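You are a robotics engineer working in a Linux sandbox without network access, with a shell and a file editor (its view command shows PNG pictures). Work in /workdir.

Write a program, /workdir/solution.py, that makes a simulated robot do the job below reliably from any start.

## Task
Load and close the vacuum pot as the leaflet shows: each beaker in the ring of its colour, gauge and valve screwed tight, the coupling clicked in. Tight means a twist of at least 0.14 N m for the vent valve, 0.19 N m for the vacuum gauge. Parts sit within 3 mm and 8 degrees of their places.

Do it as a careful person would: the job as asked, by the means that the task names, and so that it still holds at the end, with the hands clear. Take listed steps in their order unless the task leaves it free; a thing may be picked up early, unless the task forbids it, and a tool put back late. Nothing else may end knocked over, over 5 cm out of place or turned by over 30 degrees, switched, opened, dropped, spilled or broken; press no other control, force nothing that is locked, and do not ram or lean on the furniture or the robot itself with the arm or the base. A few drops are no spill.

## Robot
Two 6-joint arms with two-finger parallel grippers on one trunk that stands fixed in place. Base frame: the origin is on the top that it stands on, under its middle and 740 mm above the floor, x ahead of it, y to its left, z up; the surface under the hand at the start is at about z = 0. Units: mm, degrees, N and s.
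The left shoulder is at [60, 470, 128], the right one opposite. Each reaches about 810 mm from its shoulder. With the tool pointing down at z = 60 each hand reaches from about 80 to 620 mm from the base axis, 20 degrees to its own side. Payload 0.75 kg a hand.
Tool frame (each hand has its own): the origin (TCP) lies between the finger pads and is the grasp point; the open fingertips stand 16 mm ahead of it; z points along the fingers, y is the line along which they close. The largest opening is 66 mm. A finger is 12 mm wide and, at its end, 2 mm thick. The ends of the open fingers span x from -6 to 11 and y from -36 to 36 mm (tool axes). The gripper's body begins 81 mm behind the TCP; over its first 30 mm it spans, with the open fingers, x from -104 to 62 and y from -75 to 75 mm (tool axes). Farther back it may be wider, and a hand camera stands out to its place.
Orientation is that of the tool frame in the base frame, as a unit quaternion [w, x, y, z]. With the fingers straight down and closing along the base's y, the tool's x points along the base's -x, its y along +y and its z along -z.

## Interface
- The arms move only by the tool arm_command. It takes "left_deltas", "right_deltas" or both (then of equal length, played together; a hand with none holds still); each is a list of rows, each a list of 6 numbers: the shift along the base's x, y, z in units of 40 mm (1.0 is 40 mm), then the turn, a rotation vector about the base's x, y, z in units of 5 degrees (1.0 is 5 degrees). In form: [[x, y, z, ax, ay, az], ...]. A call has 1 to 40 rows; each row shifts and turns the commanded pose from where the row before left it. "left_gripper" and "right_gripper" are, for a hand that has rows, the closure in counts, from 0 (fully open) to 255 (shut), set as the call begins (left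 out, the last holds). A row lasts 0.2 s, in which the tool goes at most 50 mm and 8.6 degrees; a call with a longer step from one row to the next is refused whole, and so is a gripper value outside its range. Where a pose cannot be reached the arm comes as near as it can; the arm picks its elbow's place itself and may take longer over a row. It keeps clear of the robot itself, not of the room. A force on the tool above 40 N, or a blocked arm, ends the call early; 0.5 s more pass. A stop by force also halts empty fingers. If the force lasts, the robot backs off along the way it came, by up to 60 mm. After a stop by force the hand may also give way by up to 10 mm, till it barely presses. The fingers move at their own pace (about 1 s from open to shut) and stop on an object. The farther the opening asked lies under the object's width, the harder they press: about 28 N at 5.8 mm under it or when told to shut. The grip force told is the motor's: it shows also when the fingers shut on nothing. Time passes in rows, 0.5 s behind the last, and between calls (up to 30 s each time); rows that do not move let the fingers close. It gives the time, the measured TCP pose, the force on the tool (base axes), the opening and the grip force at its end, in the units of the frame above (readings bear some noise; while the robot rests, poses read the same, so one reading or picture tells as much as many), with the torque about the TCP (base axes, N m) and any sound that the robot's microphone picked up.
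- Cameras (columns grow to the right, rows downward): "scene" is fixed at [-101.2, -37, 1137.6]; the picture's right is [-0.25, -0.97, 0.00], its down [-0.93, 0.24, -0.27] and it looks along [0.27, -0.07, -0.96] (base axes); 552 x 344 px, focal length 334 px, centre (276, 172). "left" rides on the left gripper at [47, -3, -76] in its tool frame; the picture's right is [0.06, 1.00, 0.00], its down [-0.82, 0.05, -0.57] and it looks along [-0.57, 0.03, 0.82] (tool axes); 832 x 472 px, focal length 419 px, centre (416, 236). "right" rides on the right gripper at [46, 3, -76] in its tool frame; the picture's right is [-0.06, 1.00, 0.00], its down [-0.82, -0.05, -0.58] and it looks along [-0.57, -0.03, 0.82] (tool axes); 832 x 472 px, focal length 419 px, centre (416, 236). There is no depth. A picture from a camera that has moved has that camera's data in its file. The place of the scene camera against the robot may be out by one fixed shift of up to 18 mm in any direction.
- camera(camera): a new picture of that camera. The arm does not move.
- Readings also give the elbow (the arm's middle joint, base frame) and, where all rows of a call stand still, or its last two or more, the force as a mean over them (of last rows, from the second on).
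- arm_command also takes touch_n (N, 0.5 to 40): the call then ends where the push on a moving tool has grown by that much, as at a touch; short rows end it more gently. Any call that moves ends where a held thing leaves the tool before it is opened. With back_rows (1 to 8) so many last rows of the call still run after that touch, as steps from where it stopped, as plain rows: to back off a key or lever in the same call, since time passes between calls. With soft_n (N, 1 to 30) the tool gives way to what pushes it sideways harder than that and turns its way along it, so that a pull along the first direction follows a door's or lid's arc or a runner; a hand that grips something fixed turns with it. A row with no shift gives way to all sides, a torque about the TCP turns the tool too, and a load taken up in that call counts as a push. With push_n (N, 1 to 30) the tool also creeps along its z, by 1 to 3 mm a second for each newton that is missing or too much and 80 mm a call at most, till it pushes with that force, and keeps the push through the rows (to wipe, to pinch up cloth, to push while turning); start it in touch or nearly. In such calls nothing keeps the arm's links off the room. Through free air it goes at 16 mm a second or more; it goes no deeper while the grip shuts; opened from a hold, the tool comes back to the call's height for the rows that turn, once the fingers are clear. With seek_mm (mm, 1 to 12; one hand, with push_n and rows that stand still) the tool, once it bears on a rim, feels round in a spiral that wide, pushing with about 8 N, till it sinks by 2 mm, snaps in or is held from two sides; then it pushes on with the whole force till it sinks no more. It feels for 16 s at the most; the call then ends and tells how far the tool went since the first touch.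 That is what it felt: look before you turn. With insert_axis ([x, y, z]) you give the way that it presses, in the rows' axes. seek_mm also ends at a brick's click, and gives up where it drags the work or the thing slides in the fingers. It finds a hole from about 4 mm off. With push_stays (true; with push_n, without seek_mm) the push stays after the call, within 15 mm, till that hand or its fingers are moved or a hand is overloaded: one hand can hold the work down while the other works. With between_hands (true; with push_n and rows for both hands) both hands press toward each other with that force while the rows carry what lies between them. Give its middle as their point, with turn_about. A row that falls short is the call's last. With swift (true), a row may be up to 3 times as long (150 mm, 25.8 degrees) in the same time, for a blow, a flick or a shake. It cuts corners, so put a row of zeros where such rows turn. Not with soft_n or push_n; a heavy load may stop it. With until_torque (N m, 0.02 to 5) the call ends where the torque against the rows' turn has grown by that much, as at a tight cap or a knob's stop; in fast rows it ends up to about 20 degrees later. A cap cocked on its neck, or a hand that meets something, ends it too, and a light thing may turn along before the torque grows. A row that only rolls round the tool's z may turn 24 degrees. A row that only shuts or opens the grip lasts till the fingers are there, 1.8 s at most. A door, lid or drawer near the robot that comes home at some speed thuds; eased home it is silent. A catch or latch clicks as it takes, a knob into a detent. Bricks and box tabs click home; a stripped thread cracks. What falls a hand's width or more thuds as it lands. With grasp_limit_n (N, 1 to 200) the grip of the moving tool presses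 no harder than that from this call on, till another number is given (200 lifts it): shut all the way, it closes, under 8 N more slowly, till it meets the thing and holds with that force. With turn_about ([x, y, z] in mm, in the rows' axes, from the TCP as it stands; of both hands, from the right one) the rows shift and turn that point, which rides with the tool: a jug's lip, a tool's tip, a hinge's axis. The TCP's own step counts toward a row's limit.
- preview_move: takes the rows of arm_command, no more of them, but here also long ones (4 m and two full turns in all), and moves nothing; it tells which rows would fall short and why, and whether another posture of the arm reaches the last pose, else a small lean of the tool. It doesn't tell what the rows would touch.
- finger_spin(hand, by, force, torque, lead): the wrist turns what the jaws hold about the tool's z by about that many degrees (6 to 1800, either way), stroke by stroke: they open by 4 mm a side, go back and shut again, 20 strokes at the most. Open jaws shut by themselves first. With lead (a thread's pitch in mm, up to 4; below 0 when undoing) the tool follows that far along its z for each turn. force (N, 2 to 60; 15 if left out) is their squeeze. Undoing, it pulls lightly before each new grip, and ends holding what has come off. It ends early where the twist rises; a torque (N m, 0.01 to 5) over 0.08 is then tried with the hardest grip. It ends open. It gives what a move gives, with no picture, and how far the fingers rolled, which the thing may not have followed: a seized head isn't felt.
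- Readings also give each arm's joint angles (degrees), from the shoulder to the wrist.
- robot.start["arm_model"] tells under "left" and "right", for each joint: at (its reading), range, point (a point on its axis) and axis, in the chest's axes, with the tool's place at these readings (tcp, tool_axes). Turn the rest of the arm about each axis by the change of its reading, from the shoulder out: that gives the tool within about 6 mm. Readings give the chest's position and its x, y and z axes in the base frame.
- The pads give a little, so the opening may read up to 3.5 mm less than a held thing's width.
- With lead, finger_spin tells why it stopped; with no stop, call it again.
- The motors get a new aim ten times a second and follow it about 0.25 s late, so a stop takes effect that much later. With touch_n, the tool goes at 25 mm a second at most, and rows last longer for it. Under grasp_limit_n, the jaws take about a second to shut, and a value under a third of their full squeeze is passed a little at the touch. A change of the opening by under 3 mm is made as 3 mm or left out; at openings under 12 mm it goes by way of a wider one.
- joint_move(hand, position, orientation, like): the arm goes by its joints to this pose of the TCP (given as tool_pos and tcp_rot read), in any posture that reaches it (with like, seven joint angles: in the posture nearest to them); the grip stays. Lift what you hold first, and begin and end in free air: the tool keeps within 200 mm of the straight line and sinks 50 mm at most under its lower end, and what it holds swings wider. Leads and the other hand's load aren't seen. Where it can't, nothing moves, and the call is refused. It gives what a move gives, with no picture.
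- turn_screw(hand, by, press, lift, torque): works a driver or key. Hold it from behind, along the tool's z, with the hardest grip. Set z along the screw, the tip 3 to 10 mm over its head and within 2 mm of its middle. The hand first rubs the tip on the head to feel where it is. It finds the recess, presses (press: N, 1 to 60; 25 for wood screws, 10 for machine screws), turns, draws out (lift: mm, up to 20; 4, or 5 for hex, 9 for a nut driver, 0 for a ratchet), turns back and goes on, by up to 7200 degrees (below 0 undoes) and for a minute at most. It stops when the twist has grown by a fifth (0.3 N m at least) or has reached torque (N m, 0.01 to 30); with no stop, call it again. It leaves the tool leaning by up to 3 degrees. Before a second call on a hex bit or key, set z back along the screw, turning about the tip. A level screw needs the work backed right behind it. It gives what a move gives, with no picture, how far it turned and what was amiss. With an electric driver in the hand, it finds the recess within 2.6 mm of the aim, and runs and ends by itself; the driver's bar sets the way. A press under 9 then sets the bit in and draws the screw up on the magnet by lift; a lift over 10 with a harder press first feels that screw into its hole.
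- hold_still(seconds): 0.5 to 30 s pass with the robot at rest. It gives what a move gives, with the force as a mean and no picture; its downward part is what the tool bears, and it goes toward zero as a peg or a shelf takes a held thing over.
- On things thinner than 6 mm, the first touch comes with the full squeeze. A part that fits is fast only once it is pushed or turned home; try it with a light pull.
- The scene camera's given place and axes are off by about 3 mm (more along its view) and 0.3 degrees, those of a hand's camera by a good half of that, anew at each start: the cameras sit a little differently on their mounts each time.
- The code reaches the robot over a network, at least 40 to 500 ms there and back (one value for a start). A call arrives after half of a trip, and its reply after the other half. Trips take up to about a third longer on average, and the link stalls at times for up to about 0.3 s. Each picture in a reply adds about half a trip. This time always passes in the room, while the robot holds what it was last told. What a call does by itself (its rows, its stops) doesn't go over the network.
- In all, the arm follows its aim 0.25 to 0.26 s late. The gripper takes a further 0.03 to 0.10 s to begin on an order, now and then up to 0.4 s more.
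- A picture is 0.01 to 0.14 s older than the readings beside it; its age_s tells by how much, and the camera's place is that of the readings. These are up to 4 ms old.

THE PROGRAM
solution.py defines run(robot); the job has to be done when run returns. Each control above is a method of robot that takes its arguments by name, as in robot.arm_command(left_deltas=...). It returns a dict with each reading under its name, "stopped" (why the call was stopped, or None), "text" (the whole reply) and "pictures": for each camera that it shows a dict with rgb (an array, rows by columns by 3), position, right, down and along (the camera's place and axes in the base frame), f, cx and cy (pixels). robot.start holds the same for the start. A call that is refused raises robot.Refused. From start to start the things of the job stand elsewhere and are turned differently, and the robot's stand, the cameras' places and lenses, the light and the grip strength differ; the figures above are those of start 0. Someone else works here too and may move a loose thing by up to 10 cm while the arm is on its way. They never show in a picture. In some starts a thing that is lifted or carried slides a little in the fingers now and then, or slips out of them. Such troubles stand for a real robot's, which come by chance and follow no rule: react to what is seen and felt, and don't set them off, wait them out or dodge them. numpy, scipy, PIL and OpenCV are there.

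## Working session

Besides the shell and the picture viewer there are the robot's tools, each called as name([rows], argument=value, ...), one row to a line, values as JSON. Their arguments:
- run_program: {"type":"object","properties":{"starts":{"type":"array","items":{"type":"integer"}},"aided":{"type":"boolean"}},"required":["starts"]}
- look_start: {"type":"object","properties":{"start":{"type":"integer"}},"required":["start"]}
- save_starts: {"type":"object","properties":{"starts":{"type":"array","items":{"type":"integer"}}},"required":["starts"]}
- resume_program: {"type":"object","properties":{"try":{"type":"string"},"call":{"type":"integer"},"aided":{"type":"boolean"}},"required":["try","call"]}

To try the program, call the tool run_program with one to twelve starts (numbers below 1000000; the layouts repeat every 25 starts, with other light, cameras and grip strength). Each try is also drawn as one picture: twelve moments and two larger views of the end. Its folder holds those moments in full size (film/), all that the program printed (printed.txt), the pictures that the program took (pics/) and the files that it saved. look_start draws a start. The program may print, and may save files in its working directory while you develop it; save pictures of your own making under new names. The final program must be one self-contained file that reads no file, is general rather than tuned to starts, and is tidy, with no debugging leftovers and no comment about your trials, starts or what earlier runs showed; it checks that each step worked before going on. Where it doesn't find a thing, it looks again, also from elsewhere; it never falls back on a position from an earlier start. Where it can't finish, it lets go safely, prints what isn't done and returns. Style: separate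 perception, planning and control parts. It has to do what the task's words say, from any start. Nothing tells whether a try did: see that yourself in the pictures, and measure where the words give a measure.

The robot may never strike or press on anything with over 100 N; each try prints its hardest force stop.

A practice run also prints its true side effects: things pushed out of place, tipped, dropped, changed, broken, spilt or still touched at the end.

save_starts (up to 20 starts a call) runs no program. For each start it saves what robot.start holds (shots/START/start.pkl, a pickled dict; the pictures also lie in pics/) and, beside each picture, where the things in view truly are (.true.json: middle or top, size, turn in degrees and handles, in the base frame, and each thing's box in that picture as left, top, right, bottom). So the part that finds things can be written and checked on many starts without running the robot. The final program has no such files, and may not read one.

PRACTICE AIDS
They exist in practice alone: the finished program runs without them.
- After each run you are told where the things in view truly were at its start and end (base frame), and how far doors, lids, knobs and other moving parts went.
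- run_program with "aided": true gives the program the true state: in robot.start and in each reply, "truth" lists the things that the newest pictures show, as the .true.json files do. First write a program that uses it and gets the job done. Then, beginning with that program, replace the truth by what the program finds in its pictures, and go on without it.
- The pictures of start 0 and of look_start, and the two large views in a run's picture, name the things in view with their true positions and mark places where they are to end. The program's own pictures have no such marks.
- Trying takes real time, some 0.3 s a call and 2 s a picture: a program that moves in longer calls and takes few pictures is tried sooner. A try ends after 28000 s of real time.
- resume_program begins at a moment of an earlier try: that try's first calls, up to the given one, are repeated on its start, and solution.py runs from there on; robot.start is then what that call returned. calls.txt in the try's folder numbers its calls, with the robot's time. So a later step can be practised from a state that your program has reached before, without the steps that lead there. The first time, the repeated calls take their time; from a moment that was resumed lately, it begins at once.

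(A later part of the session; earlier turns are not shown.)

run_program(starts=[214,215,216,217,218,219])

```text
start 214: the program ran to its end; ended at 612 s after 490 calls; force stops 0; side effects: none; picture: runs/067_start214/film.png
truly, at the start (base frame, mm): vacuum pot middle [180.0, -20.0, 37.0], turned -90.0 degrees; beaker carrier middle [65.0, 185.0, 37.0], turned -89.0 degrees; red resin beaker middle [236.0, -311.0, 34.0], turned -90.0 degrees; red resin beaker middle [236.0, -239.0, 34.0], turned -90.0 degrees; grey resin beaker middle [164.0, -239.0, 34.0], turned -90.0 degrees; white resin beaker middle [164.0, -311.0, 34.0], turned -90.0 degrees; sealing ring middle [200.0, -275.0, 14.0], turned -90.0 degrees; acrylic lid middle [201.0, 306.0, 30.0], turned -89.0 degrees; vacuum gauge middle [35.0, -265.0, 36.0], turned -90.0 degrees; vent valve middle [35.0, -190.0, 36.0], turned -90.0 degrees; beaker board middle [150.0, -275.0, 13.0], turned -90.0 degrees; vacuum pot leaflet middle [442.0, -44.0, 133.0], turned -95.0 degrees; vacuum lid board middle [142.0, 255.0, 4.0], turned -89.0 degrees
truly, at the end (base frame, mm): vacuum pot middle [170.0, -19.0, 37.0], turned -84.0 degrees; beaker carrier middle [170.0, -18.0, 37.0], turned -84.0 degrees; red resin beaker middle [236.0, -311.0, 34.0], turned -90.0 degrees; red resin beaker middle [197.0, 17.0, 38.0], turned -92.0 degrees; grey resin beaker middle [166.0, -239.0, 34.0], turned -89.0 degrees; white resin beaker middle [115.0, -156.0, 25.0], turned -158.0 degrees; sealing ring middle [200.0, -275.0, 14.0], turned -90.0 degrees; acrylic lid middle [201.0, 306.0, 30.0], turned -89.0 degrees; vacuum gauge middle [35.0, -265.0, 36.0], turned -90.0 degrees; vent valve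 middle [35.0, -190.0, 36.0], turned -90.0 degrees; beaker board middle [150.0, -275.0, 13.0], turned -90.0 degrees; vacuum lid board middle [142.0, 255.0, 4.0], turned -89.0 degrees; vacuum pot leaflet middle [442.0, -44.0, 133.0], turned -95.0 degrees
Setback: the right arm was stopped in row 10 (right hand): the held thing left the tool; the commanded pose is now the measured one.
Setback: the fingers stopped at 27.6 mm, which is not the white beaker.
Setback: the fingers stopped at 27.8 mm, which is not the white beaker.
Setback: the fingers stopped at 31.0 mm, which is not the white beaker.
Setback: the fingers stopped at 31.2 mm, which is not the white beaker.
Setback: the fingers stopped at 31.8 mm, which is not the white beaker.
Setback: the fingers stopped at 31.2 mm, which is not the white beaker.
Setback: the fingers stopped at 31.4 mm, which is not the white beaker.
Setback: the fingers stopped at 31.6 mm, which is not the white beaker.
Setback: the fingers stopped at 31.2 mm, which is not the white beaker.
Giving up: the white beaker could not be fitted. Not done: white beaker, grey beaker, red beaker, sealing ring, lid, vacuum gauge, vent valve, hose coupling

start 215: the program ran to its end; ended at 1022 s after 957 calls; force stops 0; side effects: none; picture: runs/067_start215/film.png
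truly, at the start (base frame, mm): vacuum pot middle [180.0, -20.0, 37.0], turned -90.0 degrees; beaker carrier middle [80.0, 183.0, 37.0], turned -88.0 degrees; red resin beaker middle [236.0, -311.0, 34.0], turned -90.0 degrees; red resin beaker middle [236.0, -239.0, 34.0], turned -90.0 degrees; grey resin beaker middle [164.0, -239.0, 34.0], turned -90.0 degrees; white resin beaker middle [164.0, -311.0, 34.0], turned -90.0 degrees; sealing ring middle [200.0, -275.0, 14.0], turned -90.0 degrees; acrylic lid middle [214.0, 307.0, 30.0], turned -88.0 degrees; vacuum gauge middle [35.0, -265.0, 36.0], turned -90.0 degrees; vent valve middle [35.0, -190.0, 36.0], turned -90.0 degrees; beaker board middle [150.0, -275.0, 13.0], turned -90.0 degrees; vacuum lid board middle [156.0, 255.0, 4.0], turned -88.0 degrees
truly, at the end (base frame, mm): vacuum pot middle [180.0, -20.0, 37.0], turned -90.0 degrees; beaker carrier middle [180.0, -19.0, 37.0], turned -90.0 degrees; red resin beaker middle [149.0, -48.0, 38.0], turned -86.0 degrees; red resin beaker middle [210.0, 12.0, 38.0], turned -99.0 degrees; grey resin beaker middle [209.0, -49.0, 38.0], turned -22.0 degrees; white resin beaker middle [148.0, 11.0, 38.0], turned -12.0 degrees; sealing ring middle [180.0, -21.0, 75.0], turned -87.0 degrees; acrylic lid middle [180.0, -21.0, 90.0], turned -90.0 degrees; vacuum gauge middle [180.0, -21.0, 123.0], turned -17.0 degrees; vent valve middle [180.0, 39.0, 123.0], turned -13.0 degrees; hose coupling middle [180.0, -81.0, 124.0], turned -102.0 degrees; beaker board middle [150.0, -277.0, 13.0], turned -90.0 degrees; vacuum lid board middle [156.0, 255.0, 4.0], turned -88.0 degrees; vacuum pot leaflet middle [445.0, -14.0, 133.0], turned -92.0 degrees
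The vacuum pot is loaded and closed.

start 216: the program ran to its end; ended at 1568 s after 1227 calls; force stops 0; side effects: none; picture: runs/067_start216/film.png
truly, at the start (base frame, mm): vacuum pot middle [218.0, -9.0, 37.0], turned -91.0 degrees; beaker carrier middle [72.0, 187.0, 37.0], turned -90.0 degrees; red resin beaker middle [236.0, -311.0, 34.0], turned -90.0 degrees; red resin beaker middle [236.0, -239.0, 34.0], turned -90.0 degrees; grey resin beaker middle [164.0, -239.0, 34.0], turned -90.0 degrees; white resin beaker middle [164.0, -311.0, 34.0], turned -90.0 degrees; sealing ring middle [200.0, -275.0, 14.0], turned -90.0 degrees; acrylic lid middle [210.0, 305.0, 30.0], turned -90.0 degrees; vacuum gauge middle [35.0, -265.0, 36.0], turned -90.0 degrees; vent valve middle [35.0, -190.0, 36.0], turned -90.0 degrees; hose coupling middle [35.0, -340.0, 37.0], turned -90.0 degrees; vacuum pot leaflet middle [444.0, -18.0, 133.0], turned -94.0 degrees; beaker board middle [150.0, -275.0, 13.0], turned -90.0 degrees; vacuum lid board middle [150.0, 255.0, 4.0], turned -90.0 degrees
truly, at the end (base frame, mm): vacuum pot middle [218.0, -9.0, 37.0], turned -91.0 degrees; beaker carrier middle [219.0, -9.0, 37.0], turned -90.0 degrees; red resin beaker middle [249.0, 22.0, 38.0], turned -86.0 degrees; red resin beaker middle [188.0, -38.0, 38.0], turned -99.0 degrees; grey resin beaker middle [250.0, -39.0, 38.0], turned -24.0 degrees; white resin beaker middle [189.0, 22.0, 38.0], turned -13.0 degrees; sealing ring middle [218.0, -9.0, 75.0], turned -83.0 degrees; acrylic lid middle [218.0, -10.0, 90.0], turned -92.0 degrees; vacuum gauge middle [218.0, -10.0, 123.0], turned -3.0 degrees; vent valve middle [221.0, 50.0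, 123.0], turned -7.0 degrees; hose coupling middle [215.0, -70.0, 124.0], turned -107.0 degrees; beaker board middle [150.0, -276.0, 13.0], turned -90.0 degrees; vacuum lid board middle [150.0, 255.0, 4.0], turned -90.0 degrees; vacuum pot leaflet middle [444.0, -18.0, 133.0], turned -94.0 degrees
Setback: the left arm was stopped in row 7 (left hand): the held thing left the tool; the commanded pose is now the measured one.
The vacuum pot is loaded and closed.

start 217: the program ran to its end; ended at 1406 s after 1054 calls; force stops 0; side effects: none; picture: runs/067_start217/film.png
truly, at the start (base frame, mm): vacuum pot middle [201.0, -14.0, 37.0], turned -92.0 degrees; beaker carrier middle [72.0, 187.0, 37.0], turned -90.0 degrees; red resin beaker middle [244.0, -299.0, 34.0], turned -88.0 degrees; red resin beaker middle [242.0, -227.0, 34.0], turned -88.0 degrees; grey resin beaker middle [170.0, -230.0, 34.0], turned -88.0 degrees; white resin beaker middle [172.0, -301.0, 34.0], turned -88.0 degrees; sealing ring middle [207.0, -264.0, 14.0], turned -88.0 degrees; acrylic lid middle [210.0, 305.0, 30.0], turned -90.0 degrees; vacuum gauge middle [42.0, -260.0, 36.0], turned -88.0 degrees; vent valve middle [39.0, -185.0, 36.0], turned -88.0 degrees; hose coupling middle [44.0, -335.0, 37.0], turned -88.0 degrees; vacuum lid board middle [150.0, 255.0, 4.0], turned -90.0 degrees; beaker board middle [157.0, -266.0, 13.0], turned -88.0 degrees; vacuum pot leaflet middle [439.0, -5.0, 133.0], turned -89.0 degrees
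truly, at the end (base frame, mm): vacuum pot middle [201.0, -14.0, 37.0], turned -92.0 degrees; beaker carrier middle [202.0, -15.0, 37.0], turned -92.0 degrees; red resin beaker middle [232.0, 15.0, 38.0], turned -112.0 degrees; red resin beaker middle [170.0, -44.0, 38.0], turned -99.0 degrees; grey resin beaker middle [232.0, -45.0, 38.0], turned -23.0 degrees; white resin beaker middle [173.0, 17.0, 38.0], turned -12.0 degrees; sealing ring middle [202.0, -14.0, 75.0], turned -83.0 degrees; acrylic lid middle [201.0, -16.0, 90.0], turned -93.0 degrees; vacuum gauge middle [201.0, -16.0, 123.0], turned 0.0 degrees; vent valve middle [205.0, 44.0, 123.0], turned -15.0 degrees; hose coupling middle [198.0, -76.0, 124.0], turned -98.0 degrees; beaker board middle [157.0, -267.0, 13.0], turned -88.0 degrees; vacuum lid board middle [150.0, 255.0, 4.0], turned -90.0 degrees; vacuum pot leaflet middle [439.0, -5.0, 133.0], turned -89.0 degrees
Setback: the red beaker is not where it was.
The vacuum pot is loaded and closed.

start 218: the program ran to its end; ended at 1096 s after 1069 calls; force stops 0; side effects: none; picture: runs/067_start218/film.png
truly, at the start (base frame, mm): vacuum pot middle [186.0, -18.0, 37.0], turned -94.0 degrees; beaker carrier middle [73.0, 187.0, 37.0], turned -90.0 degrees; red resin beaker middle [236.0, -311.0, 34.0], turned -90.0 degrees; red resin beaker middle [236.0, -239.0, 34.0], turned -90.0 degrees; grey resin beaker middle [164.0, -239.0, 34.0], turned -90.0 degrees; white resin beaker middle [164.0, -311.0, 34.0], turned -90.0 degrees; sealing ring middle [200.0, -275.0, 14.0], turned -90.0 degrees; acrylic lid middle [211.0, 305.0, 30.0], turned -90.0 degrees; vacuum gauge middle [35.0, -265.0, 36.0], turned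 -90.0 degrees; vent valve middle [35.0, -190.0, 36.0], turned -90.0 degrees; hose coupling middle [35.0, -340.0, 37.0], turned -90.0 degrees; beaker board middle [150.0, -275.0, 13.0], turned -90.0 degrees; vacuum lid board middle [151.0, 255.0, 4.0], turned -90.0 degrees; vacuum pot leaflet middle [438.0, -17.0, 133.0], turned -91.0 degrees
truly, at the end (base frame, mm): vacuum pot middle [186.0, -18.0, 37.0], turned -94.0 degrees; beaker carrier middle [188.0, -18.0, 37.0], turned -95.0 degrees; red resin beaker middle [221.0, 10.0, 38.0], turned -92.0 degrees; red resin beaker middle [155.0, -46.0, 38.0], turned -103.0 degrees; grey resin beaker middle [217.0, -50.0, 38.0], turned -27.0 degrees; white resin beaker middle [161.0, 14.0, 38.0], turned -18.0 degrees; sealing ring middle [187.0, -18.0, 75.0], turned -86.0 degrees; acrylic lid middle [187.0, -18.0, 90.0], turned -96.0 degrees; vacuum gauge middle [187.0, -18.0, 123.0], turned -20.0 degrees; vent valve middle [193.0, 41.0, 123.0], turned -6.0 degrees; hose coupling middle [180.0, -78.0, 124.0], turned -102.0 degrees; beaker board middle [150.0, -275.0, 13.0], turned -90.0 degrees; vacuum lid board middle [151.0, 255.0, 4.0], turned -90.0 degrees; vacuum pot leaflet middle [438.0, -17.0, 133.0], turned -91.0 degrees
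The vacuum pot is loaded and closed.

start 219: the program ran to its end; ended at 1363 s after 1093 calls; force stops 0; side effects: none; picture: runs/067_start219/film.png
truly, at the start (base frame, mm): vacuum pot middle [190.0, -31.0, 37.0], turned -92.0 degrees; beaker carrier middle [68.0, 184.0, 37.0], turned -91.0 degrees; red resin beaker middle [236.0, -311.0, 34.0], turned -90.0 degrees; red resin beaker middle [236.0, -239.0, 34.0], turned -90.0 degrees; grey resin beaker middle [164.0, -239.0, 34.0], turned -90.0 degrees; white resin beaker middle [164.0, -311.0, 34.0], turned -90.0 degrees; sealing ring middle [200.0, -275.0, 14.0], turned -90.0 degrees; acrylic lid middle [207.0, 301.0, 30.0], turned -91.0 degrees; vacuum gauge middle [35.0, -265.0, 36.0], turned -90.0 degrees; vent valve middle [35.0, -190.0, 36.0], turned -90.0 degrees; hose coupling middle [35.0, -340.0, 37.0], turned -90.0 degrees; vacuum lid board middle [147.0, 251.0, 4.0], turned -91.0 degrees; beaker board middle [150.0, -275.0, 13.0], turned -90.0 degrees
truly, at the end (base frame, mm): vacuum pot middle [190.0, -32.0, 37.0], turned -92.0 degrees; beaker carrier middle [190.0, -31.0, 37.0], turned -92.0 degrees; red resin beaker middle [221.0, -1.0, 38.0], turned -89.0 degrees; red resin beaker middle [158.0, -60.0, 38.0], turned -100.0 degrees; grey resin beaker middle [220.0, -62.0, 38.0], turned -24.0 degrees; white resin beaker middle [161.0, -1.0, 38.0], turned -14.0 degrees; sealing ring middle [189.0, -32.0, 75.0], turned -86.0 degrees; acrylic lid middle [190.0, -33.0, 90.0], turned -93.0 degrees; vacuum gauge middle [190.0, -33.0, 123.0], turned -2.0 degrees; vent valve middle [193.0, 27.0, 123.0], turned -17.0 degrees; hose coupling middle [186.0, -93.0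, 124.0], turned -102.0 degrees; beaker board middle [150.0, -276.0, 13.0], turned -90.0 degrees; vacuum lid board middle [147.0, 251.0, 4.0], turned -91.0 degrees; vacuum pot leaflet middle [429.0, -40.0, 133.0], turned -92.0 degrees
The vacuum pot is loaded and closed.
```

run_program(starts=[220,221,222,223,224,225])

```text
start 220: the program ran to its end; ended at 1107 s after 1045 calls; force stops 0; side effects: none; picture: runs/068_start220/film.png
truly, at the start (base frame, mm): vacuum pot middle [216.0, -26.0, 37.0], turned -86.0 degrees; beaker carrier middle [80.0, 175.0, 37.0], turned -87.0 degrees; red resin beaker middle [236.0, -311.0, 34.0], turned -90.0 degrees; red resin beaker middle [236.0, -239.0, 34.0], turned -90.0 degrees; grey resin beaker middle [164.0, -239.0, 34.0], turned -90.0 degrees; white resin beaker middle [164.0, -311.0, 34.0], turned -90.0 degrees; sealing ring middle [200.0, -275.0, 14.0], turned -90.0 degrees; acrylic lid middle [212.0, 300.0, 30.0], turned -87.0 degrees; vacuum gauge middle [35.0, -265.0, 36.0], turned -90.0 degrees; vent valve middle [35.0, -190.0, 36.0], turned -90.0 degrees; hose coupling middle [35.0, -340.0, 37.0], turned -90.0 degrees; beaker board middle [150.0, -275.0, 13.0], turned -90.0 degrees; vacuum lid board middle [155.0, 247.0, 4.0], turned -87.0 degrees
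truly, at the end (base frame, mm): vacuum pot middle [216.0, -26.0, 37.0], turned -86.0 degrees; beaker carrier middle [216.0, -24.0, 37.0], turned -86.0 degrees; red resin beaker middle [245.0, 9.0, 38.0], turned -82.0 degrees; red resin beaker middle [188.0, -57.0, 38.0], turned -93.0 degrees; grey resin beaker middle [249.0, -52.0, 38.0], turned -16.0 degrees; white resin beaker middle [184.0, 4.0, 38.0], turned -6.0 degrees; sealing ring middle [215.0, -26.0, 75.0], turned -86.0 degrees; acrylic lid middle [215.0, -27.0, 90.0], turned -88.0 degrees; vacuum gauge middle [215.0, -27.0, 123.0], turned 4.0 degrees; vent valve middle [212.0, 33.0, 123.0], turned 7.0 degrees; hose coupling middle [217.0, -87.0, 124.0], turned -105.0 degrees; beaker board middle [150.0, -277.0, 13.0], turned -90.0 degrees; vacuum lid board middle [155.0, 247.0, 4.0], turned -87.0 degrees; vacuum pot leaflet middle [440.0, -20.0, 133.0], turned -90.0 degrees
Setback: the right arm fell short.
The vacuum pot is loaded and closed.

start 221: the program ran to its end; ended at 1873 s after 1269 calls; force stops 0; side effects: none; picture: runs/068_start221/film.png
truly, at the start (base frame, mm): vacuum pot middle [183.0, -20.0, 37.0], turned -92.0 degrees; beaker carrier middle [66.0, 179.0, 37.0], turned -90.0 degrees; red resin beaker middle [236.0, -311.0, 34.0], turned -90.0 degrees; red resin beaker middle [236.0, -239.0, 34.0], turned -90.0 degrees; grey resin beaker middle [164.0, -239.0, 34.0], turned -90.0 degrees; white resin beaker middle [164.0, -311.0, 34.0], turned -90.0 degrees; sealing ring middle [200.0, -275.0, 14.0], turned -90.0 degrees; acrylic lid middle [205.0, 296.0, 30.0], turned -90.0 degrees; vacuum gauge middle [35.0, -265.0, 36.0], turned -90.0 degrees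; vent valve middle [35.0, -190.0, 36.0], turned -90.0 degrees; beaker board middle [150.0, -275.0, 13.0], turned -90.0 degrees; vacuum lid board middle [145.0, 247.0, 4.0], turned -90.0 degrees
truly, at the end (base frame, mm): vacuum pot middle [184.0, -20.0, 37.0], turned -92.0 degrees; beaker carrier middle [184.0, -20.0, 37.0], turned -91.0 degrees; red resin beaker middle [152.0, -49.0, 38.0], turned -87.0 degrees; red resin beaker middle [215.0, 11.0, 38.0], turned -98.0 degrees; grey resin beaker middle [215.0, -51.0, 38.0], turned -23.0 degrees; white resin beaker middle [154.0, 12.0, 38.0], turned -13.0 degrees; sealing ring middle [184.0, -20.0, 75.0], turned -85.0 degrees; acrylic lid middle [184.0, -21.0, 90.0], turned -93.0 degrees; vacuum gauge middle [184.0, -21.0, 123.0], turned -15.0 degrees; vent valve middle [187.0, 39.0, 123.0], turned -17.0 degrees; hose coupling middle [181.0, -81.0, 124.0], turned -102.0 degrees; beaker board middle [150.0, -276.0, 13.0], turned -90.0 degrees; vacuum lid board middle [145.0, 247.0, 4.0], turned -90.0 degrees; vacuum pot leaflet middle [442.0, 36.0, 133.0], turned -84.0 degrees
Setback: the red beaker does not sit right.
The vacuum pot is loaded and closed.

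start 222: the program ran to its end; ended at 1592 s after 1051 calls; force stops 0; side effects: none; picture: runs/068_start222/film.png
truly, at the start (base frame, mm): vacuum pot middle [188.0, -18.0, 37.0], turned -92.0 degrees; beaker carrier middle [76.0, 188.0, 37.0], turned -91.0 degrees; red resin beaker middle [236.0, -311.0, 34.0], turned -90.0 degrees; red resin beaker middle [236.0, -239.0, 34.0], turned -90.0 degrees; grey resin beaker middle [164.0, -239.0, 34.0], turned -90.0 degrees; white resin beaker middle [164.0, -311.0, 34.0], turned -90.0 degrees; sealing ring middle [200.0, -275.0, 14.0], turned -90.0 degrees; acrylic lid middle [215.0, 304.0, 30.0], turned -91.0 degrees; vacuum gauge middle [35.0, -265.0, 36.0], turned -90.0 degrees; vent valve middle [35.0, -190.0, 36.0], turned -90.0 degrees; hose coupling middle [35.0, -340.0, 37.0], turned -90.0 degrees; beaker board middle [150.0, -275.0, 13.0], turned -90.0 degrees; vacuum lid board middle [155.0, 255.0, 4.0], turned -91.0 degrees; vacuum pot leaflet middle [437.0, 67.0, 133.0], turned -91.0 degrees
truly, at the end (base frame, mm): vacuum pot middle [188.0, -18.0, 37.0], turned -92.0 degrees; beaker carrier middle [189.0, -18.0, 37.0], turned -92.0 degrees; red resin beaker middle [221.0, 10.0, 38.0], turned -89.0 degrees; red resin beaker middle [158.0, -47.0, 38.0], turned -100.0 degrees; grey resin beaker middle [220.0, -49.0, 38.0], turned -24.0 degrees; white resin beaker middle [161.0, 13.0, 38.0], turned -15.0 degrees; sealing ring middle [188.0, -19.0, 75.0], turned -87.0 degrees; acrylic lid middle [188.0, -18.0, 90.0], turned -92.0 degrees; vacuum gauge middle [188.0, -18.0, 123.0], turned -19.0 degrees; vent valve middle [190.0, 42.0, 123.0], turned 0.0 degrees; hose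 coupling middle [186.0, -78.0, 124.0], turned -104.0 degrees; beaker board middle [150.0, -277.0, 13.0], turned -90.0 degrees; vacuum lid board middle [155.0, 255.0, 4.0], turned -91.0 degrees; vacuum pot leaflet middle [437.0, 67.0, 133.0], turned -91.0 degrees
Setback: the red beaker is not where it was.
The vacuum pot is loaded and closed.

start 223: the program ran to its end; ended at 1820 s after 994 calls; force stops 0; side effects: none; picture: runs/068_start223/film.png
truly, at the start (base frame, mm): vacuum pot middle [201.0, -20.0, 37.0], turned -84.0 degrees; beaker carrier middle [72.0, 187.0, 37.0], turned -90.0 degrees; red resin beaker middle [236.0, -311.0, 34.0], turned -90.0 degrees; red resin beaker middle [236.0, -239.0, 34.0], turned -90.0 degrees; grey resin beaker middle [164.0, -239.0, 34.0], turned -90.0 degrees; white resin beaker middle [164.0, -311.0, 34.0], turned -90.0 degrees; sealing ring middle [200.0, -275.0, 14.0], turned -90.0 degrees; acrylic lid middle [210.0, 305.0, 30.0], turned -90.0 degrees; vacuum gauge middle [35.0, -265.0, 36.0], turned -90.0 degrees; vent valve middle [35.0, -190.0, 36.0], turned -90.0 degrees; beaker board middle [150.0, -275.0, 13.0], turned -90.0 degrees; vacuum lid board middle [150.0, 255.0, 4.0], turned -90.0 degrees
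truly, at the end (base frame, mm): vacuum pot middle [201.0, -21.0, 37.0], turned -84.0 degrees; beaker carrier middle [202.0, -20.0, 37.0], turned -84.0 degrees; red resin beaker middle [182.0, -336.0, 32.0], turned 69.0 degrees; red resin beaker middle [229.0, 14.0, 38.0], turned -92.0 degrees; grey resin beaker middle [235.0, -46.0, 38.0], turned -16.0 degrees; white resin beaker middle [168.0, 8.0, 38.0], turned -6.0 degrees; sealing ring middle [200.0, -275.0, 14.0], turned -90.0 degrees; acrylic lid middle [210.0, 305.0, 30.0], turned -90.0 degrees; vacuum gauge middle [35.0, -265.0, 36.0], turned -90.0 degrees; vent valve middle [35.0, -190.0, 36.0], turned -90.0 degrees; beaker board middle [150.0, -275.0, 13.0], turned -90.0 degrees; vacuum lid board middle [150.0, 255.0, 4.0], turned -90.0 degrees; vacuum pot leaflet middle [432.0, 32.0, 133.0], turned -87.0 degrees
Setback: the carrier hangs askew in the fingers.
Setback: the right arm was stopped in row 5 (right hand): the held thing left the tool; the commanded pose is now the measured one.
Setback: the red beaker is nowhere to be seen.
Setback: the red beaker is not where it was.
Setback: the red beaker is not where it was.
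Setback: the fingers stopped at 41.8 mm, which is not the red beaker.
Setback: the red beaker is not where it was.
Setback: the red beaker is not where it was.
Setback: the red beaker is not where it was.
Setback: the red beaker is not where it was.
Setback: the red beaker is not where it was.
Giving up: the red beaker could not be fitted. Not done: red beaker, sealing ring, lid, vacuum gauge, vent valve, hose coupling

start 224: the program ran to its end; ended at 1660 s after 1083 calls; force stops 0; side effects: none; picture: runs/068_start224/film.png
truly, at the start (base frame, mm): vacuum pot middle [221.0, -25.0, 37.0], turned -96.0 degrees; beaker carrier middle [72.0, 187.0, 37.0], turned -90.0 degrees; red resin beaker middle [236.0, -311.0, 34.0], turned -90.0 degrees; red resin beaker middle [236.0, -239.0, 34.0], turned -90.0 degrees; grey resin beaker middle [164.0, -239.0, 34.0], turned -90.0 degrees; white resin beaker middle [164.0, -311.0, 34.0], turned -90.0 degrees; sealing ring middle [200.0, -275.0, 14.0], turned -90.0 degrees; acrylic lid middle [210.0, 305.0, 30.0], turned -90.0 degrees; vacuum gauge middle [35.0, -265.0, 36.0], turned -90.0 degrees; vent valve middle [35.0, -190.0, 36.0], turned -90.0 degrees; hose coupling middle [35.0, -340.0, 37.0], turned -90.0 degrees; beaker board middle [150.0, -275.0, 13.0], turned -90.0 degrees; vacuum lid board middle [150.0, 255.0, 4.0], turned -90.0 degrees; vacuum pot leaflet middle [440.0, -20.0, 133.0], turned -90.0 degrees
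truly, at the end (base frame, mm): vacuum pot middle [221.0, -25.0, 37.0], turned -96.0 degrees; beaker carrier middle [223.0, -25.0, 37.0], turned -96.0 degrees; red resin beaker middle [189.0, -50.0, 38.0], turned -92.0 degrees; red resin beaker middle [257.0, 2.0, 38.0], turned -104.0 degrees; grey resin beaker middle [249.0, -58.0, 38.0], turned -27.0 degrees; white resin beaker middle [197.0, 8.0, 38.0], turned -16.0 degrees; sealing ring middle [221.0, -26.0, 75.0], turned -86.0 degrees; acrylic lid middle [220.0, -26.0, 90.0], turned -97.0 degrees; vacuum gauge middle [220.0, -26.0, 123.0], turned -24.0 degrees; vent valve middle [228.0, 34.0, 123.0], turned -20.0 degrees; hose coupling middle [213.0, -86.0, 124.0], turned -105.0 degrees; beaker board middle [150.0, -275.0, 13.0], turned -90.0 degrees; vacuum lid board middle [150.0, 255.0, 4.0], turned -90.0 degrees; vacuum pot leaflet middle [440.0, -20.0, 133.0], turned -90.0 degrees
The vacuum pot is loaded and closed.

start 225: the program ran to its end; ended at 1566 s after 1067 calls; force stops 0; side effects: none; picture: runs/068_start225/film.png
truly, at the start (base frame, mm): vacuum pot middle [191.0, -17.0, 37.0], turned -93.0 degrees; beaker carrier middle [80.0, 186.0, 37.0], turned -91.0 degrees; red resin beaker middle [236.0, -311.0, 34.0], turned -90.0 degrees; red resin beaker middle [236.0, -239.0, 34.0], turned -90.0 degrees; grey resin beaker middle [164.0, -239.0, 34.0], turned -90.0 degrees; white resin beaker middle [164.0, -311.0, 34.0], turned -90.0 degrees; sealing ring middle [200.0, -275.0, 14.0], turned -90.0 degrees; acrylic lid middle [220.0, 302.0, 30.0], turned -91.0 degrees; vacuum gauge middle [35.0, -265.0, 36.0], turned -90.0 degrees; vent valve middle [35.0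, -190.0, 36.0], turned -90.0 degrees; beaker board middle [150.0, -275.0, 13.0], turned -90.0 degrees; vacuum lid board middle [159.0, 253.0, 4.0], turned -91.0 degrees
truly, at the end (base frame, mm): vacuum pot middle [191.0, -18.0, 37.0], turned -93.0 degrees; beaker carrier middle [191.0, -16.0, 37.0], turned -93.0 degrees; red resin beaker middle [159.0, -45.0, 38.0], turned -89.0 degrees; red resin beaker middle [223.0, 14.0, 38.0], turned -101.0 degrees; grey resin beaker middle [220.0, -49.0, 38.0], turned -29.0 degrees; white resin beaker middle [162.0, 17.0, 38.0], turned -12.0 degrees; sealing ring middle [190.0, -18.0, 75.0], turned -87.0 degrees; acrylic lid middle [191.0, -19.0, 90.0], turned -93.0 degrees; vacuum gauge middle [191.0, -19.0, 123.0], turned -19.0 degrees; vent valve middle [194.0, 41.0, 123.0], turned 0.0 degrees; hose coupling middle [187.0, -79.0, 124.0], turned -102.0 degrees; beaker board middle [150.0, -276.0, 13.0], turned -90.0 degrees; vacuum lid board middle [159.0, 253.0, 4.0], turned -91.0 degrees; vacuum pot leaflet middle [445.0, -35.0, 133.0], turned -93.0 degrees
Setback: the grey beaker is not where it was.
Setback: the right arm fell short.
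The vacuum pot is loaded and closed.
```

View /workdir/runs/067_start214/film.png

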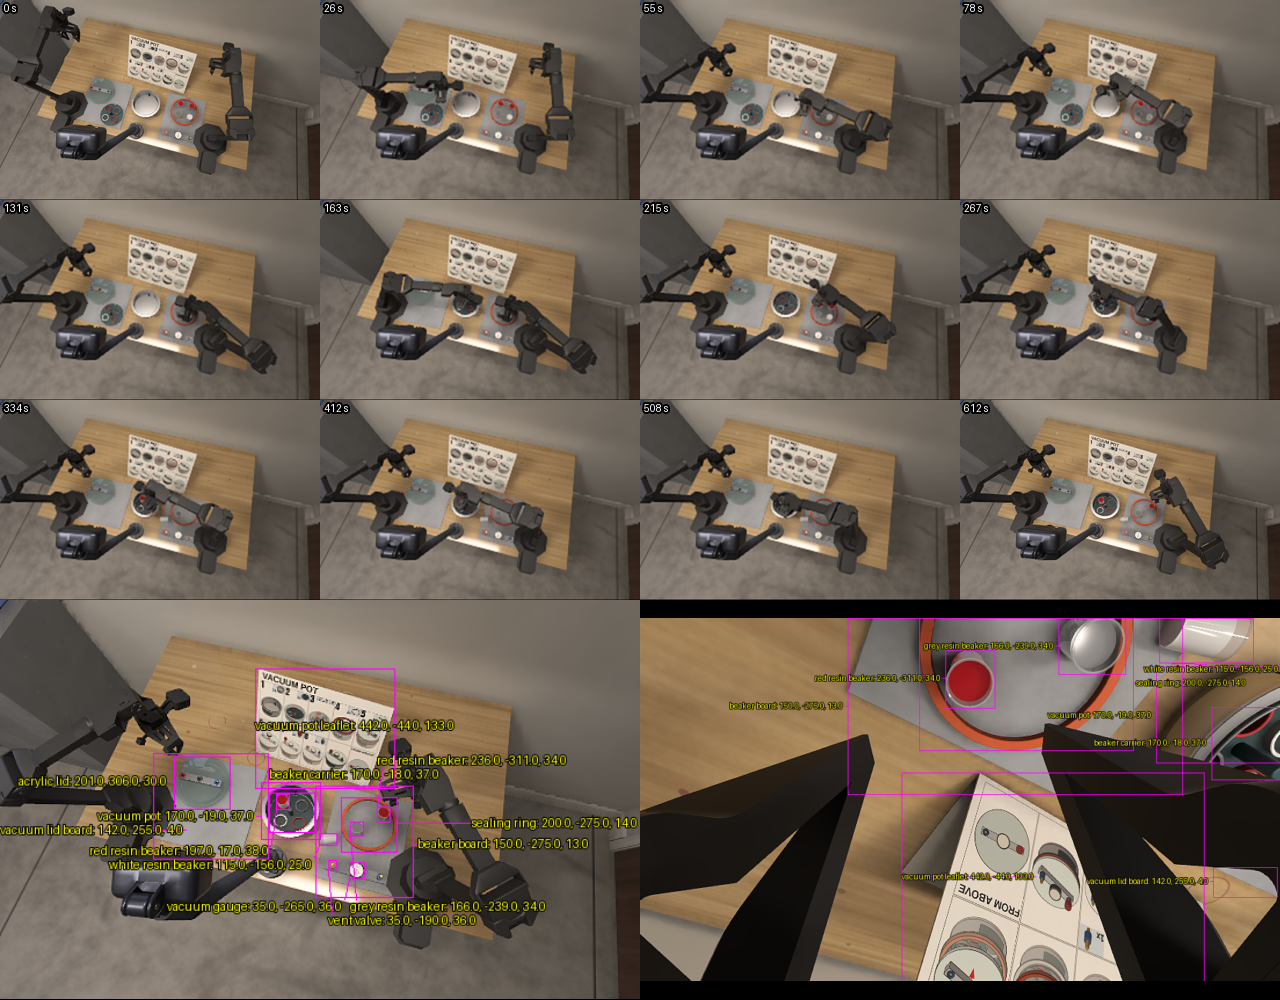

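View /workdir/runs/068_start223/film.png

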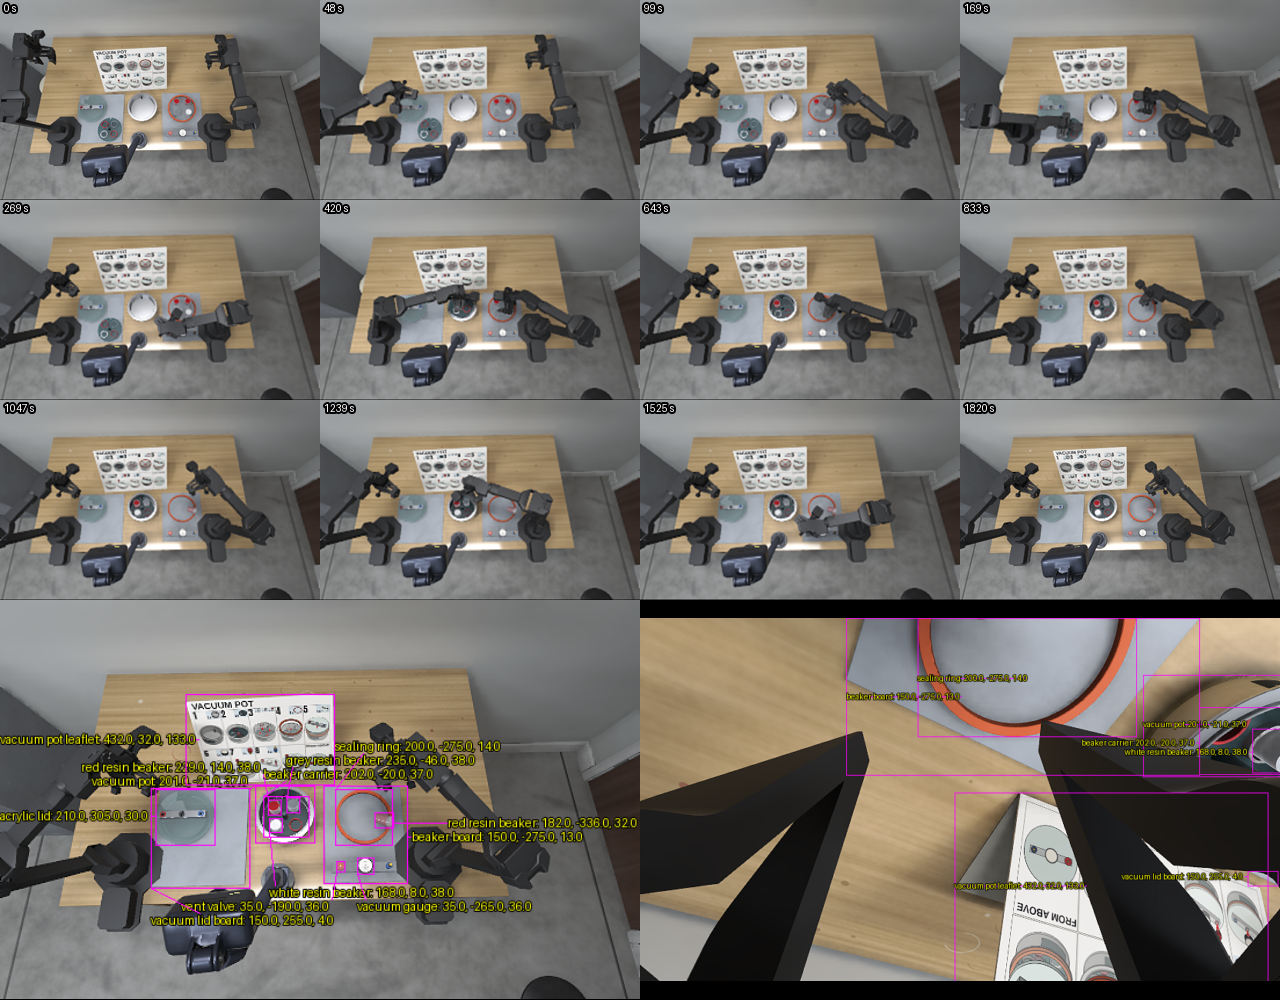

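```bash
cd /workdir; for d in 067_start214 068_start223; do echo == $d; awk '{c=substr($4,1,1); if(c=="a"){n++} else {printf "%s%s ", (n?n:""), (c=="c"?"C@"$1:c); n=0}} END{print n}' runs/$d/calls.txt | cut -c1-2600; ls runs/$d/pics | grep png | tr '\n' ' ' | cut -c1-2500; echo; done; cat dev/x_fall.py
```

```text
== 067_start214
j j 2C@5 3C@9 3C@13 2C@16 2C@19 2C@22 2C@25 2C@28 3C@32 3C@36 3C@40 2C@43 2C@46 2C@49 2C@52 2C@55 4j 4C@65 1p 2C@70 2C@73 6C@80 1C@82 2C@85 C@86 2C@89 C@90 2C@93 C@94 15C@110 C@111 2C@114 C@115 13C@129 C@130 2j 5C@139 1p 2C@144 2C@147 7C@155 2C@158 2C@161 22C@184 15C@200 j 5C@207 1p 2C@212 2C@215 4j 7C@228 3C@232 3C@236 2C@239 2C@242 2C@245 2C@248 2C@251 j 4C@257 1p 2C@262 2C@265 11j 3C@281 1p 2C@286 2C@289 11j 5C@307 1p 2C@312 2C@315 12j 5C@334 1p 2C@339 2C@342 11j 5C@360 1p 2C@365 2C@368 12j 5C@387 1p 2C@392 2C@395 12j 5C@414 1p 2C@419 2C@422 12j 5C@441 1p 2C@446 2C@449 12j 5C@468 1p 2C@473 3C@477 13
000_left.png 000_right.png 000_scene.png 006_left.png 011_left.png 016_left.png 019_left.png 023_left.png 026_left.png 030_left.png 034_left.png 040_right.png 045_right.png 050_right.png 053_right.png 057_right.png 060_right.png 064_right.png 068_right.png 081_left.png 087_left.png 090_left.png 099_left.png 101_right.png 104_left.png 105_right.png 109_left.png 110_right.png 113_left.png 114_right.png 131_left.png 132_right.png 136_left.png 137_right.png 152_left.png 153_right.png 163_right.png 169_right.png 172_right.png 181_right.png 184_right.png 187_right.png 212_right.png 229_right.png 237_right.png 242_right.png 245_right.png 260_right.png 264_right.png 268_right.png 271_right.png 275_right.png 278_right.png 281_right.png 284_right.png 291_right.png 296_right.png 299_right.png 316_right.png 322_right.png 325_right.png 344_right.png 349_right.png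 352_right.png 372_right.png 377_right.png 380_right.png 399_right.png 404_right.png 407_right.png 427_right.png 432_right.png 435_right.png 455_right.png 460_right.png 463_right.png 483_right.png 488_right.png 492_right.png 511_right.png 516_right.png 521_right.png 

== 068_start223
j j 2C@5 3C@9 3C@13 2C@16 2C@19 2C@22 2C@25 2C@28 3C@32 3C@36 3C@40 2C@43 2C@46 2C@49 2C@52 2C@55 4j 4C@65 1p 2C@70 2C@73 6C@80 1C@82 2C@85 C@86 5C@92 C@93 2C@96 C@97 34C@132 3C@136 3C@140 2C@143 2C@146 2C@149 2C@152 2C@155 4C@160 3C@164 3C@168 2C@171 2C@174 2C@177 2C@180 2C@183 3j 4C@192 1p 2C@197 2C@200 7C@208 1C@210 2C@213 C@214 5C@220 C@221 2C@224 C@225 4C@230 C@231 18C@250 C@251 2C@254 C@255 17C@273 C@274 2j 5C@283 1p 2C@288 5C@294 6C@301 2C@304 3C@308 2C@311 2C@314 5C@320 16C@337 16C@354 j 5C@361 1p 2C@366 2C@369 8C@378 2C@381 2C@384 3C@388 16C@405 14C@420 j 5C@427 1p 2C@432 2C@435 7C@443 2C@446 3C@450 2C@453 4C@458 16C@475 16C@492 j 5C@499 1p 2C@504 3C@508 4j 7C@521 3C@525 3C@529 2C@532 2C@535 2C@538 2C@541 2C@544 4C@549 3C@553 3C@557 2C@560 2C@563 2C@566 2C@569 2C@572 4C@577 3C@581 3C@585 2C@588 2C@591 2C@594 2C@597 2C@600 4C@605 3C@609 3C@613 2C@616 2C@619 2C@622 2C@625 2C@628 4C@633 3C@637 3C@641 2C@644 2C@647 2C@650 2C@653 2C@656 j 4C@662 1p 2C@667 7C@675 3C@679 3C@683 2C@686 2C@689 2C@692 2C@695 2C@698 j 4C@704 1p 2C@709 3C@713 7C@721 3C@725 3C@729 2C@732 2C@735 2C@738 2C@741 2C@744 j 4C@750 1p 2C@755 2C@758 14j 5C@779 1p 2C@784 4C@789 8C@798 3C@802 3C@806 2C@809 2C@812 2C@815 2C@818 2C@821 j 4C@827 1p 2C@832 2C@835 7C@843 3C@847 3C@851 2C@854 2C@857 2C@860 2C@863 2C@866 4C@871 3C@875 3C@879 2C@882 2C@885 2C@888 2C@891 2C@894 j 4C@900 7C@908 3C@912 3C@916 2C@919 2C@922 2C@925 2C@928 2C@931 j 4C@937 1p 2C@942 2C@945 7C@953 3C@957 3C@961 2C@964 2C@967 2C@970 2C@973 2C@976 j 4C@982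 1p 2C@987 2C@990 4
000_left.png 000_right.png 000_scene.png 006_left.png 011_left.png 016_left.png 020_left.png 024_left.png 028_left.png 031_left.png 035_left.png 042_right.png 047_right.png 052_right.png 056_right.png 060_right.png 064_right.png 067_right.png 071_right.png 085_left.png 091_left.png 094_left.png 1001_right.png 1006_right.png 1009_right.png 1017_right.png 1021_right.png 1025_right.png 1028_right.png 1031_right.png 1034_right.png 1037_right.png 103_left.png 1040_right.png 1047_right.png 1052_right.png 1055_right.png 105_right.png 108_left.png 109_right.png 116_left.png 117_right.png 121_left.png 122_right.png 161_right.png 166_right.png 170_right.png 173_right.png 177_right.png 180_right.png 183_right.png 187_right.png 193_left.png 197_left.png 201_left.png 205_left.png 208_left.png 211_left.png 214_left.png 218_left.png 228_left.png 234_left.png 237_left.png 245_left.png 248_right.png 251_left.png 252_right.png 258_left.png 259_right.png 262_left.png 263_right.png 269_left.png 270_right.png 290_left.png 291_right.png 294_left.png 295_right.png 314_left.png 315_right.png 324_right.png 330_right.png 336_right.png 343_right.png 347_right.png 351_right.png 354_right.png 357_right.png 363_right.png 381_right.png 399_right.png 406_right.png 411_right.png 414_right.png 424_right.png 427_right.png 430_right.png 434_right.png 452_right.png 467_right.png 475_right.png 480_right.png 483_right.png 491_right.png 494_right.png 498_right.png 502_right.png 507_right.png 524_right.png 542_right.png 549_right.png 554_right.png 558_right.png 572_right.png 576_right.png 580_right.png 583_right.png 586_right.png 590_right.png 593_right.png 596_right.png 601_right.png 606_right.png 610_right.png 613_right.png 616_right.png 619_right.png 622_right.png 625_right.png 631_left.png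 635_left.png 639_left.png 642_left.png 645_left.png 648_left.png 651_left.png 654_left.png 660_right.png 664_right.png 668_right.png 671_right.png 674_right.png 677_right.png 680_right.png 683_right.png 689_right.png 693_right.png 697_right.png 700_right.png 703_right.png 706_right.png 709_right.png 712_right.png 719_right.png 724_right.png 732_right.png 736_right.png 740_right.png 743_right.png 746_right.png 749_right.png 753_right.png 756_right.png 762_right.png 767_right.png 771_right.png 779_right.png 784_right.png 788_right.png 791_right.png 794_right.png 797_right.png 800_right.png 803_right.png 809_right.png 814_right.png 817_right.png 839_right.png 844_right.png 849_right.png 858_right.png 862_right


def experiment(job,R,cases):
    arm=job.arms['right']; job.rest(job.arms['left'])
    for idx,(x,y,z,h,p),full in cases:
        part=job.parts[idx]; part.arm=arm
        for _ in range(3):
            try: job.pick(part); break
            except Setback: job.recover(part)
        home=arm.picked_at
        with contextlib.suppress(Setback): arm.travel(tool_pose([x,y,z],h,p),z,25)
        job.let_go(part,STANDING); part.thing.known=False; arm.grip(66); arm.back_off(20)
        if full: job.fit(part); continue
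        for _ in range(4):
            try:
                if not part.thing.known: job.find_again(part.thing)
                if not part.thing.toppled: break
                job.stand_up(part)
            except Setback: job.recover(part)
        if not part.thing.toppled and part.thing.known:
            job.pick(part); job.put_back(part) if len(cases)==1 else (setattr(arm,'picked_at',tool_pose([250,-380+40*(idx-7),arm.picked_at[2,3]],heading_of(arm.picked_at),-15*(idx==9))),job.put_back(part)); arm.back_off(30)
    R.say('DONE')
def _run(self): experiment(self,self.arms['right'].robot,CASES)
Job.run=_run
CASES=[(7,(150,-250,130,80,15),1)]
```

save_starts(starts=[214,223])

```text
shots/214: start.pkl, pics/000_scene.true.json, pics/000_right.true.json, pics/000_left.true.json
shots/223: start.pkl, pics/000_scene.true.json, pics/000_right.true.json, pics/000_left.true.json
```

```bash
cd /workdir; cat dev/sv.py; cat runs/067_start214/pics/260_right.json | cut -c1-500; python - <<'E'
import cv2,numpy as np
def m(run,ns,f):
    ims=[cv2.resize(cv2.imread('/workdir/runs/%s/pics/%03d_right.png'%(run,n)),None,fx=.75,fy=.75,interpolation=cv2.INTER_AREA) for n in ns]
    return np.vstack([np.hstack(ims[i:i+2]) for i in range(0,len(ims),2)])
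cv2.imwrite('/workdir/pics/v.png',np.vstack([m('067_start214',[264,268,271,281],0),m('068_start223',[572,576,580,593],0)]))
E
```

```text
exec(open('/workdir/dev/off.py').read())
import resource
TN2={'pot':'vacuum pot','carrier':'beaker carrier','lid':'acrylic lid','sealing ring':'sealing ring','red beaker':'red resin beaker','white beaker':'white resin beaker','grey beaker':'grey resin beaker'}
class A2(FakeArm):
    def __init__(s,robot,side): s.calibration=Calibration(side); s.side=side; s.joints=np.zeros(6)
Arm=A2
def replay(run):
    f=open(glob.glob('/workdir/runs/%s*/log.pk'%run)[0],'rb'); recs=[pickle.load(f) for i in range(16)]
    J=Job(None); J.rest=lambda a:None; truth={}
    def tour(arm,poses):
        out=[]
        for n,side,sh,tr,st in recs:
            if side==arm.side:
                arm.calibration.mount=st['cal'][side][0]; sh=dict(sh); sh['rgb']=cv2.imdecode(sh['rgb'],1); out.append(Picture(sh,arm.calibration,st['cal'][side][5]))
                for nm in set(x['name'] for x in tr):
                    c=[x for x in tr if x['name']==nm]
                    if len(c)>=len(truth.get(nm,[])): truth[nm]=c
        return out
    SU=[];of=Scene.fuse
    def fz(s,t,si,r=1.0):
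        x=of(s,t,si,r); SU.extend([x]*(r==1)); return x
    J.scene.fuse=fz.__get__(J.scene); J.tour=tour; t0=time.process_time()
    global survey_poses
    survey_poses=lambda a,t:None
    try: J.survey()
    except Setback as e: print(e)
    E=[]
    for t in J.scene.things:
        c=truth.get(TN2.get(t.name,t.name))
        if c: E.append(min((np.array(x['centre'][:2])-t.position[:2] for x in c),key=np.linalg.norm))
    Y=[wrap(yaw_of(t.pose)-90-truth[TN2[t.name]][0]['yaw']) for t in J.scene.things if t.shape.keyed]
    print(run,'su %.1f %.1f rej %d/%d'%(*np.percentile(SU,[50,85]),np.sum(np.array(SU)>30),len(SU)),J.arms['right'].calibration.errors[9:11],np.round(Y,1),'cpu %.0f'%(time.process_time()-t0),'rss',resource.getrusage(0).ru_maxrss//1024,np.round(np.linalg.norm(E-np.median(E,0),axis=1),1) if E else '')
    return J
if __name__=='__main__':
    for r in sys.argv[1:]: replay(r)
{"position": [157.9, -111.8, 255.6], "right": [0.9964, -0.0848, -0.0117], "down": [-0.0627, -0.8158, 0.575], "along": [-0.0582, -0.5721, -0.8181], "f": 418.7, "cx": 416.0, "cy": 236.0, "age_s": 0.082}
```

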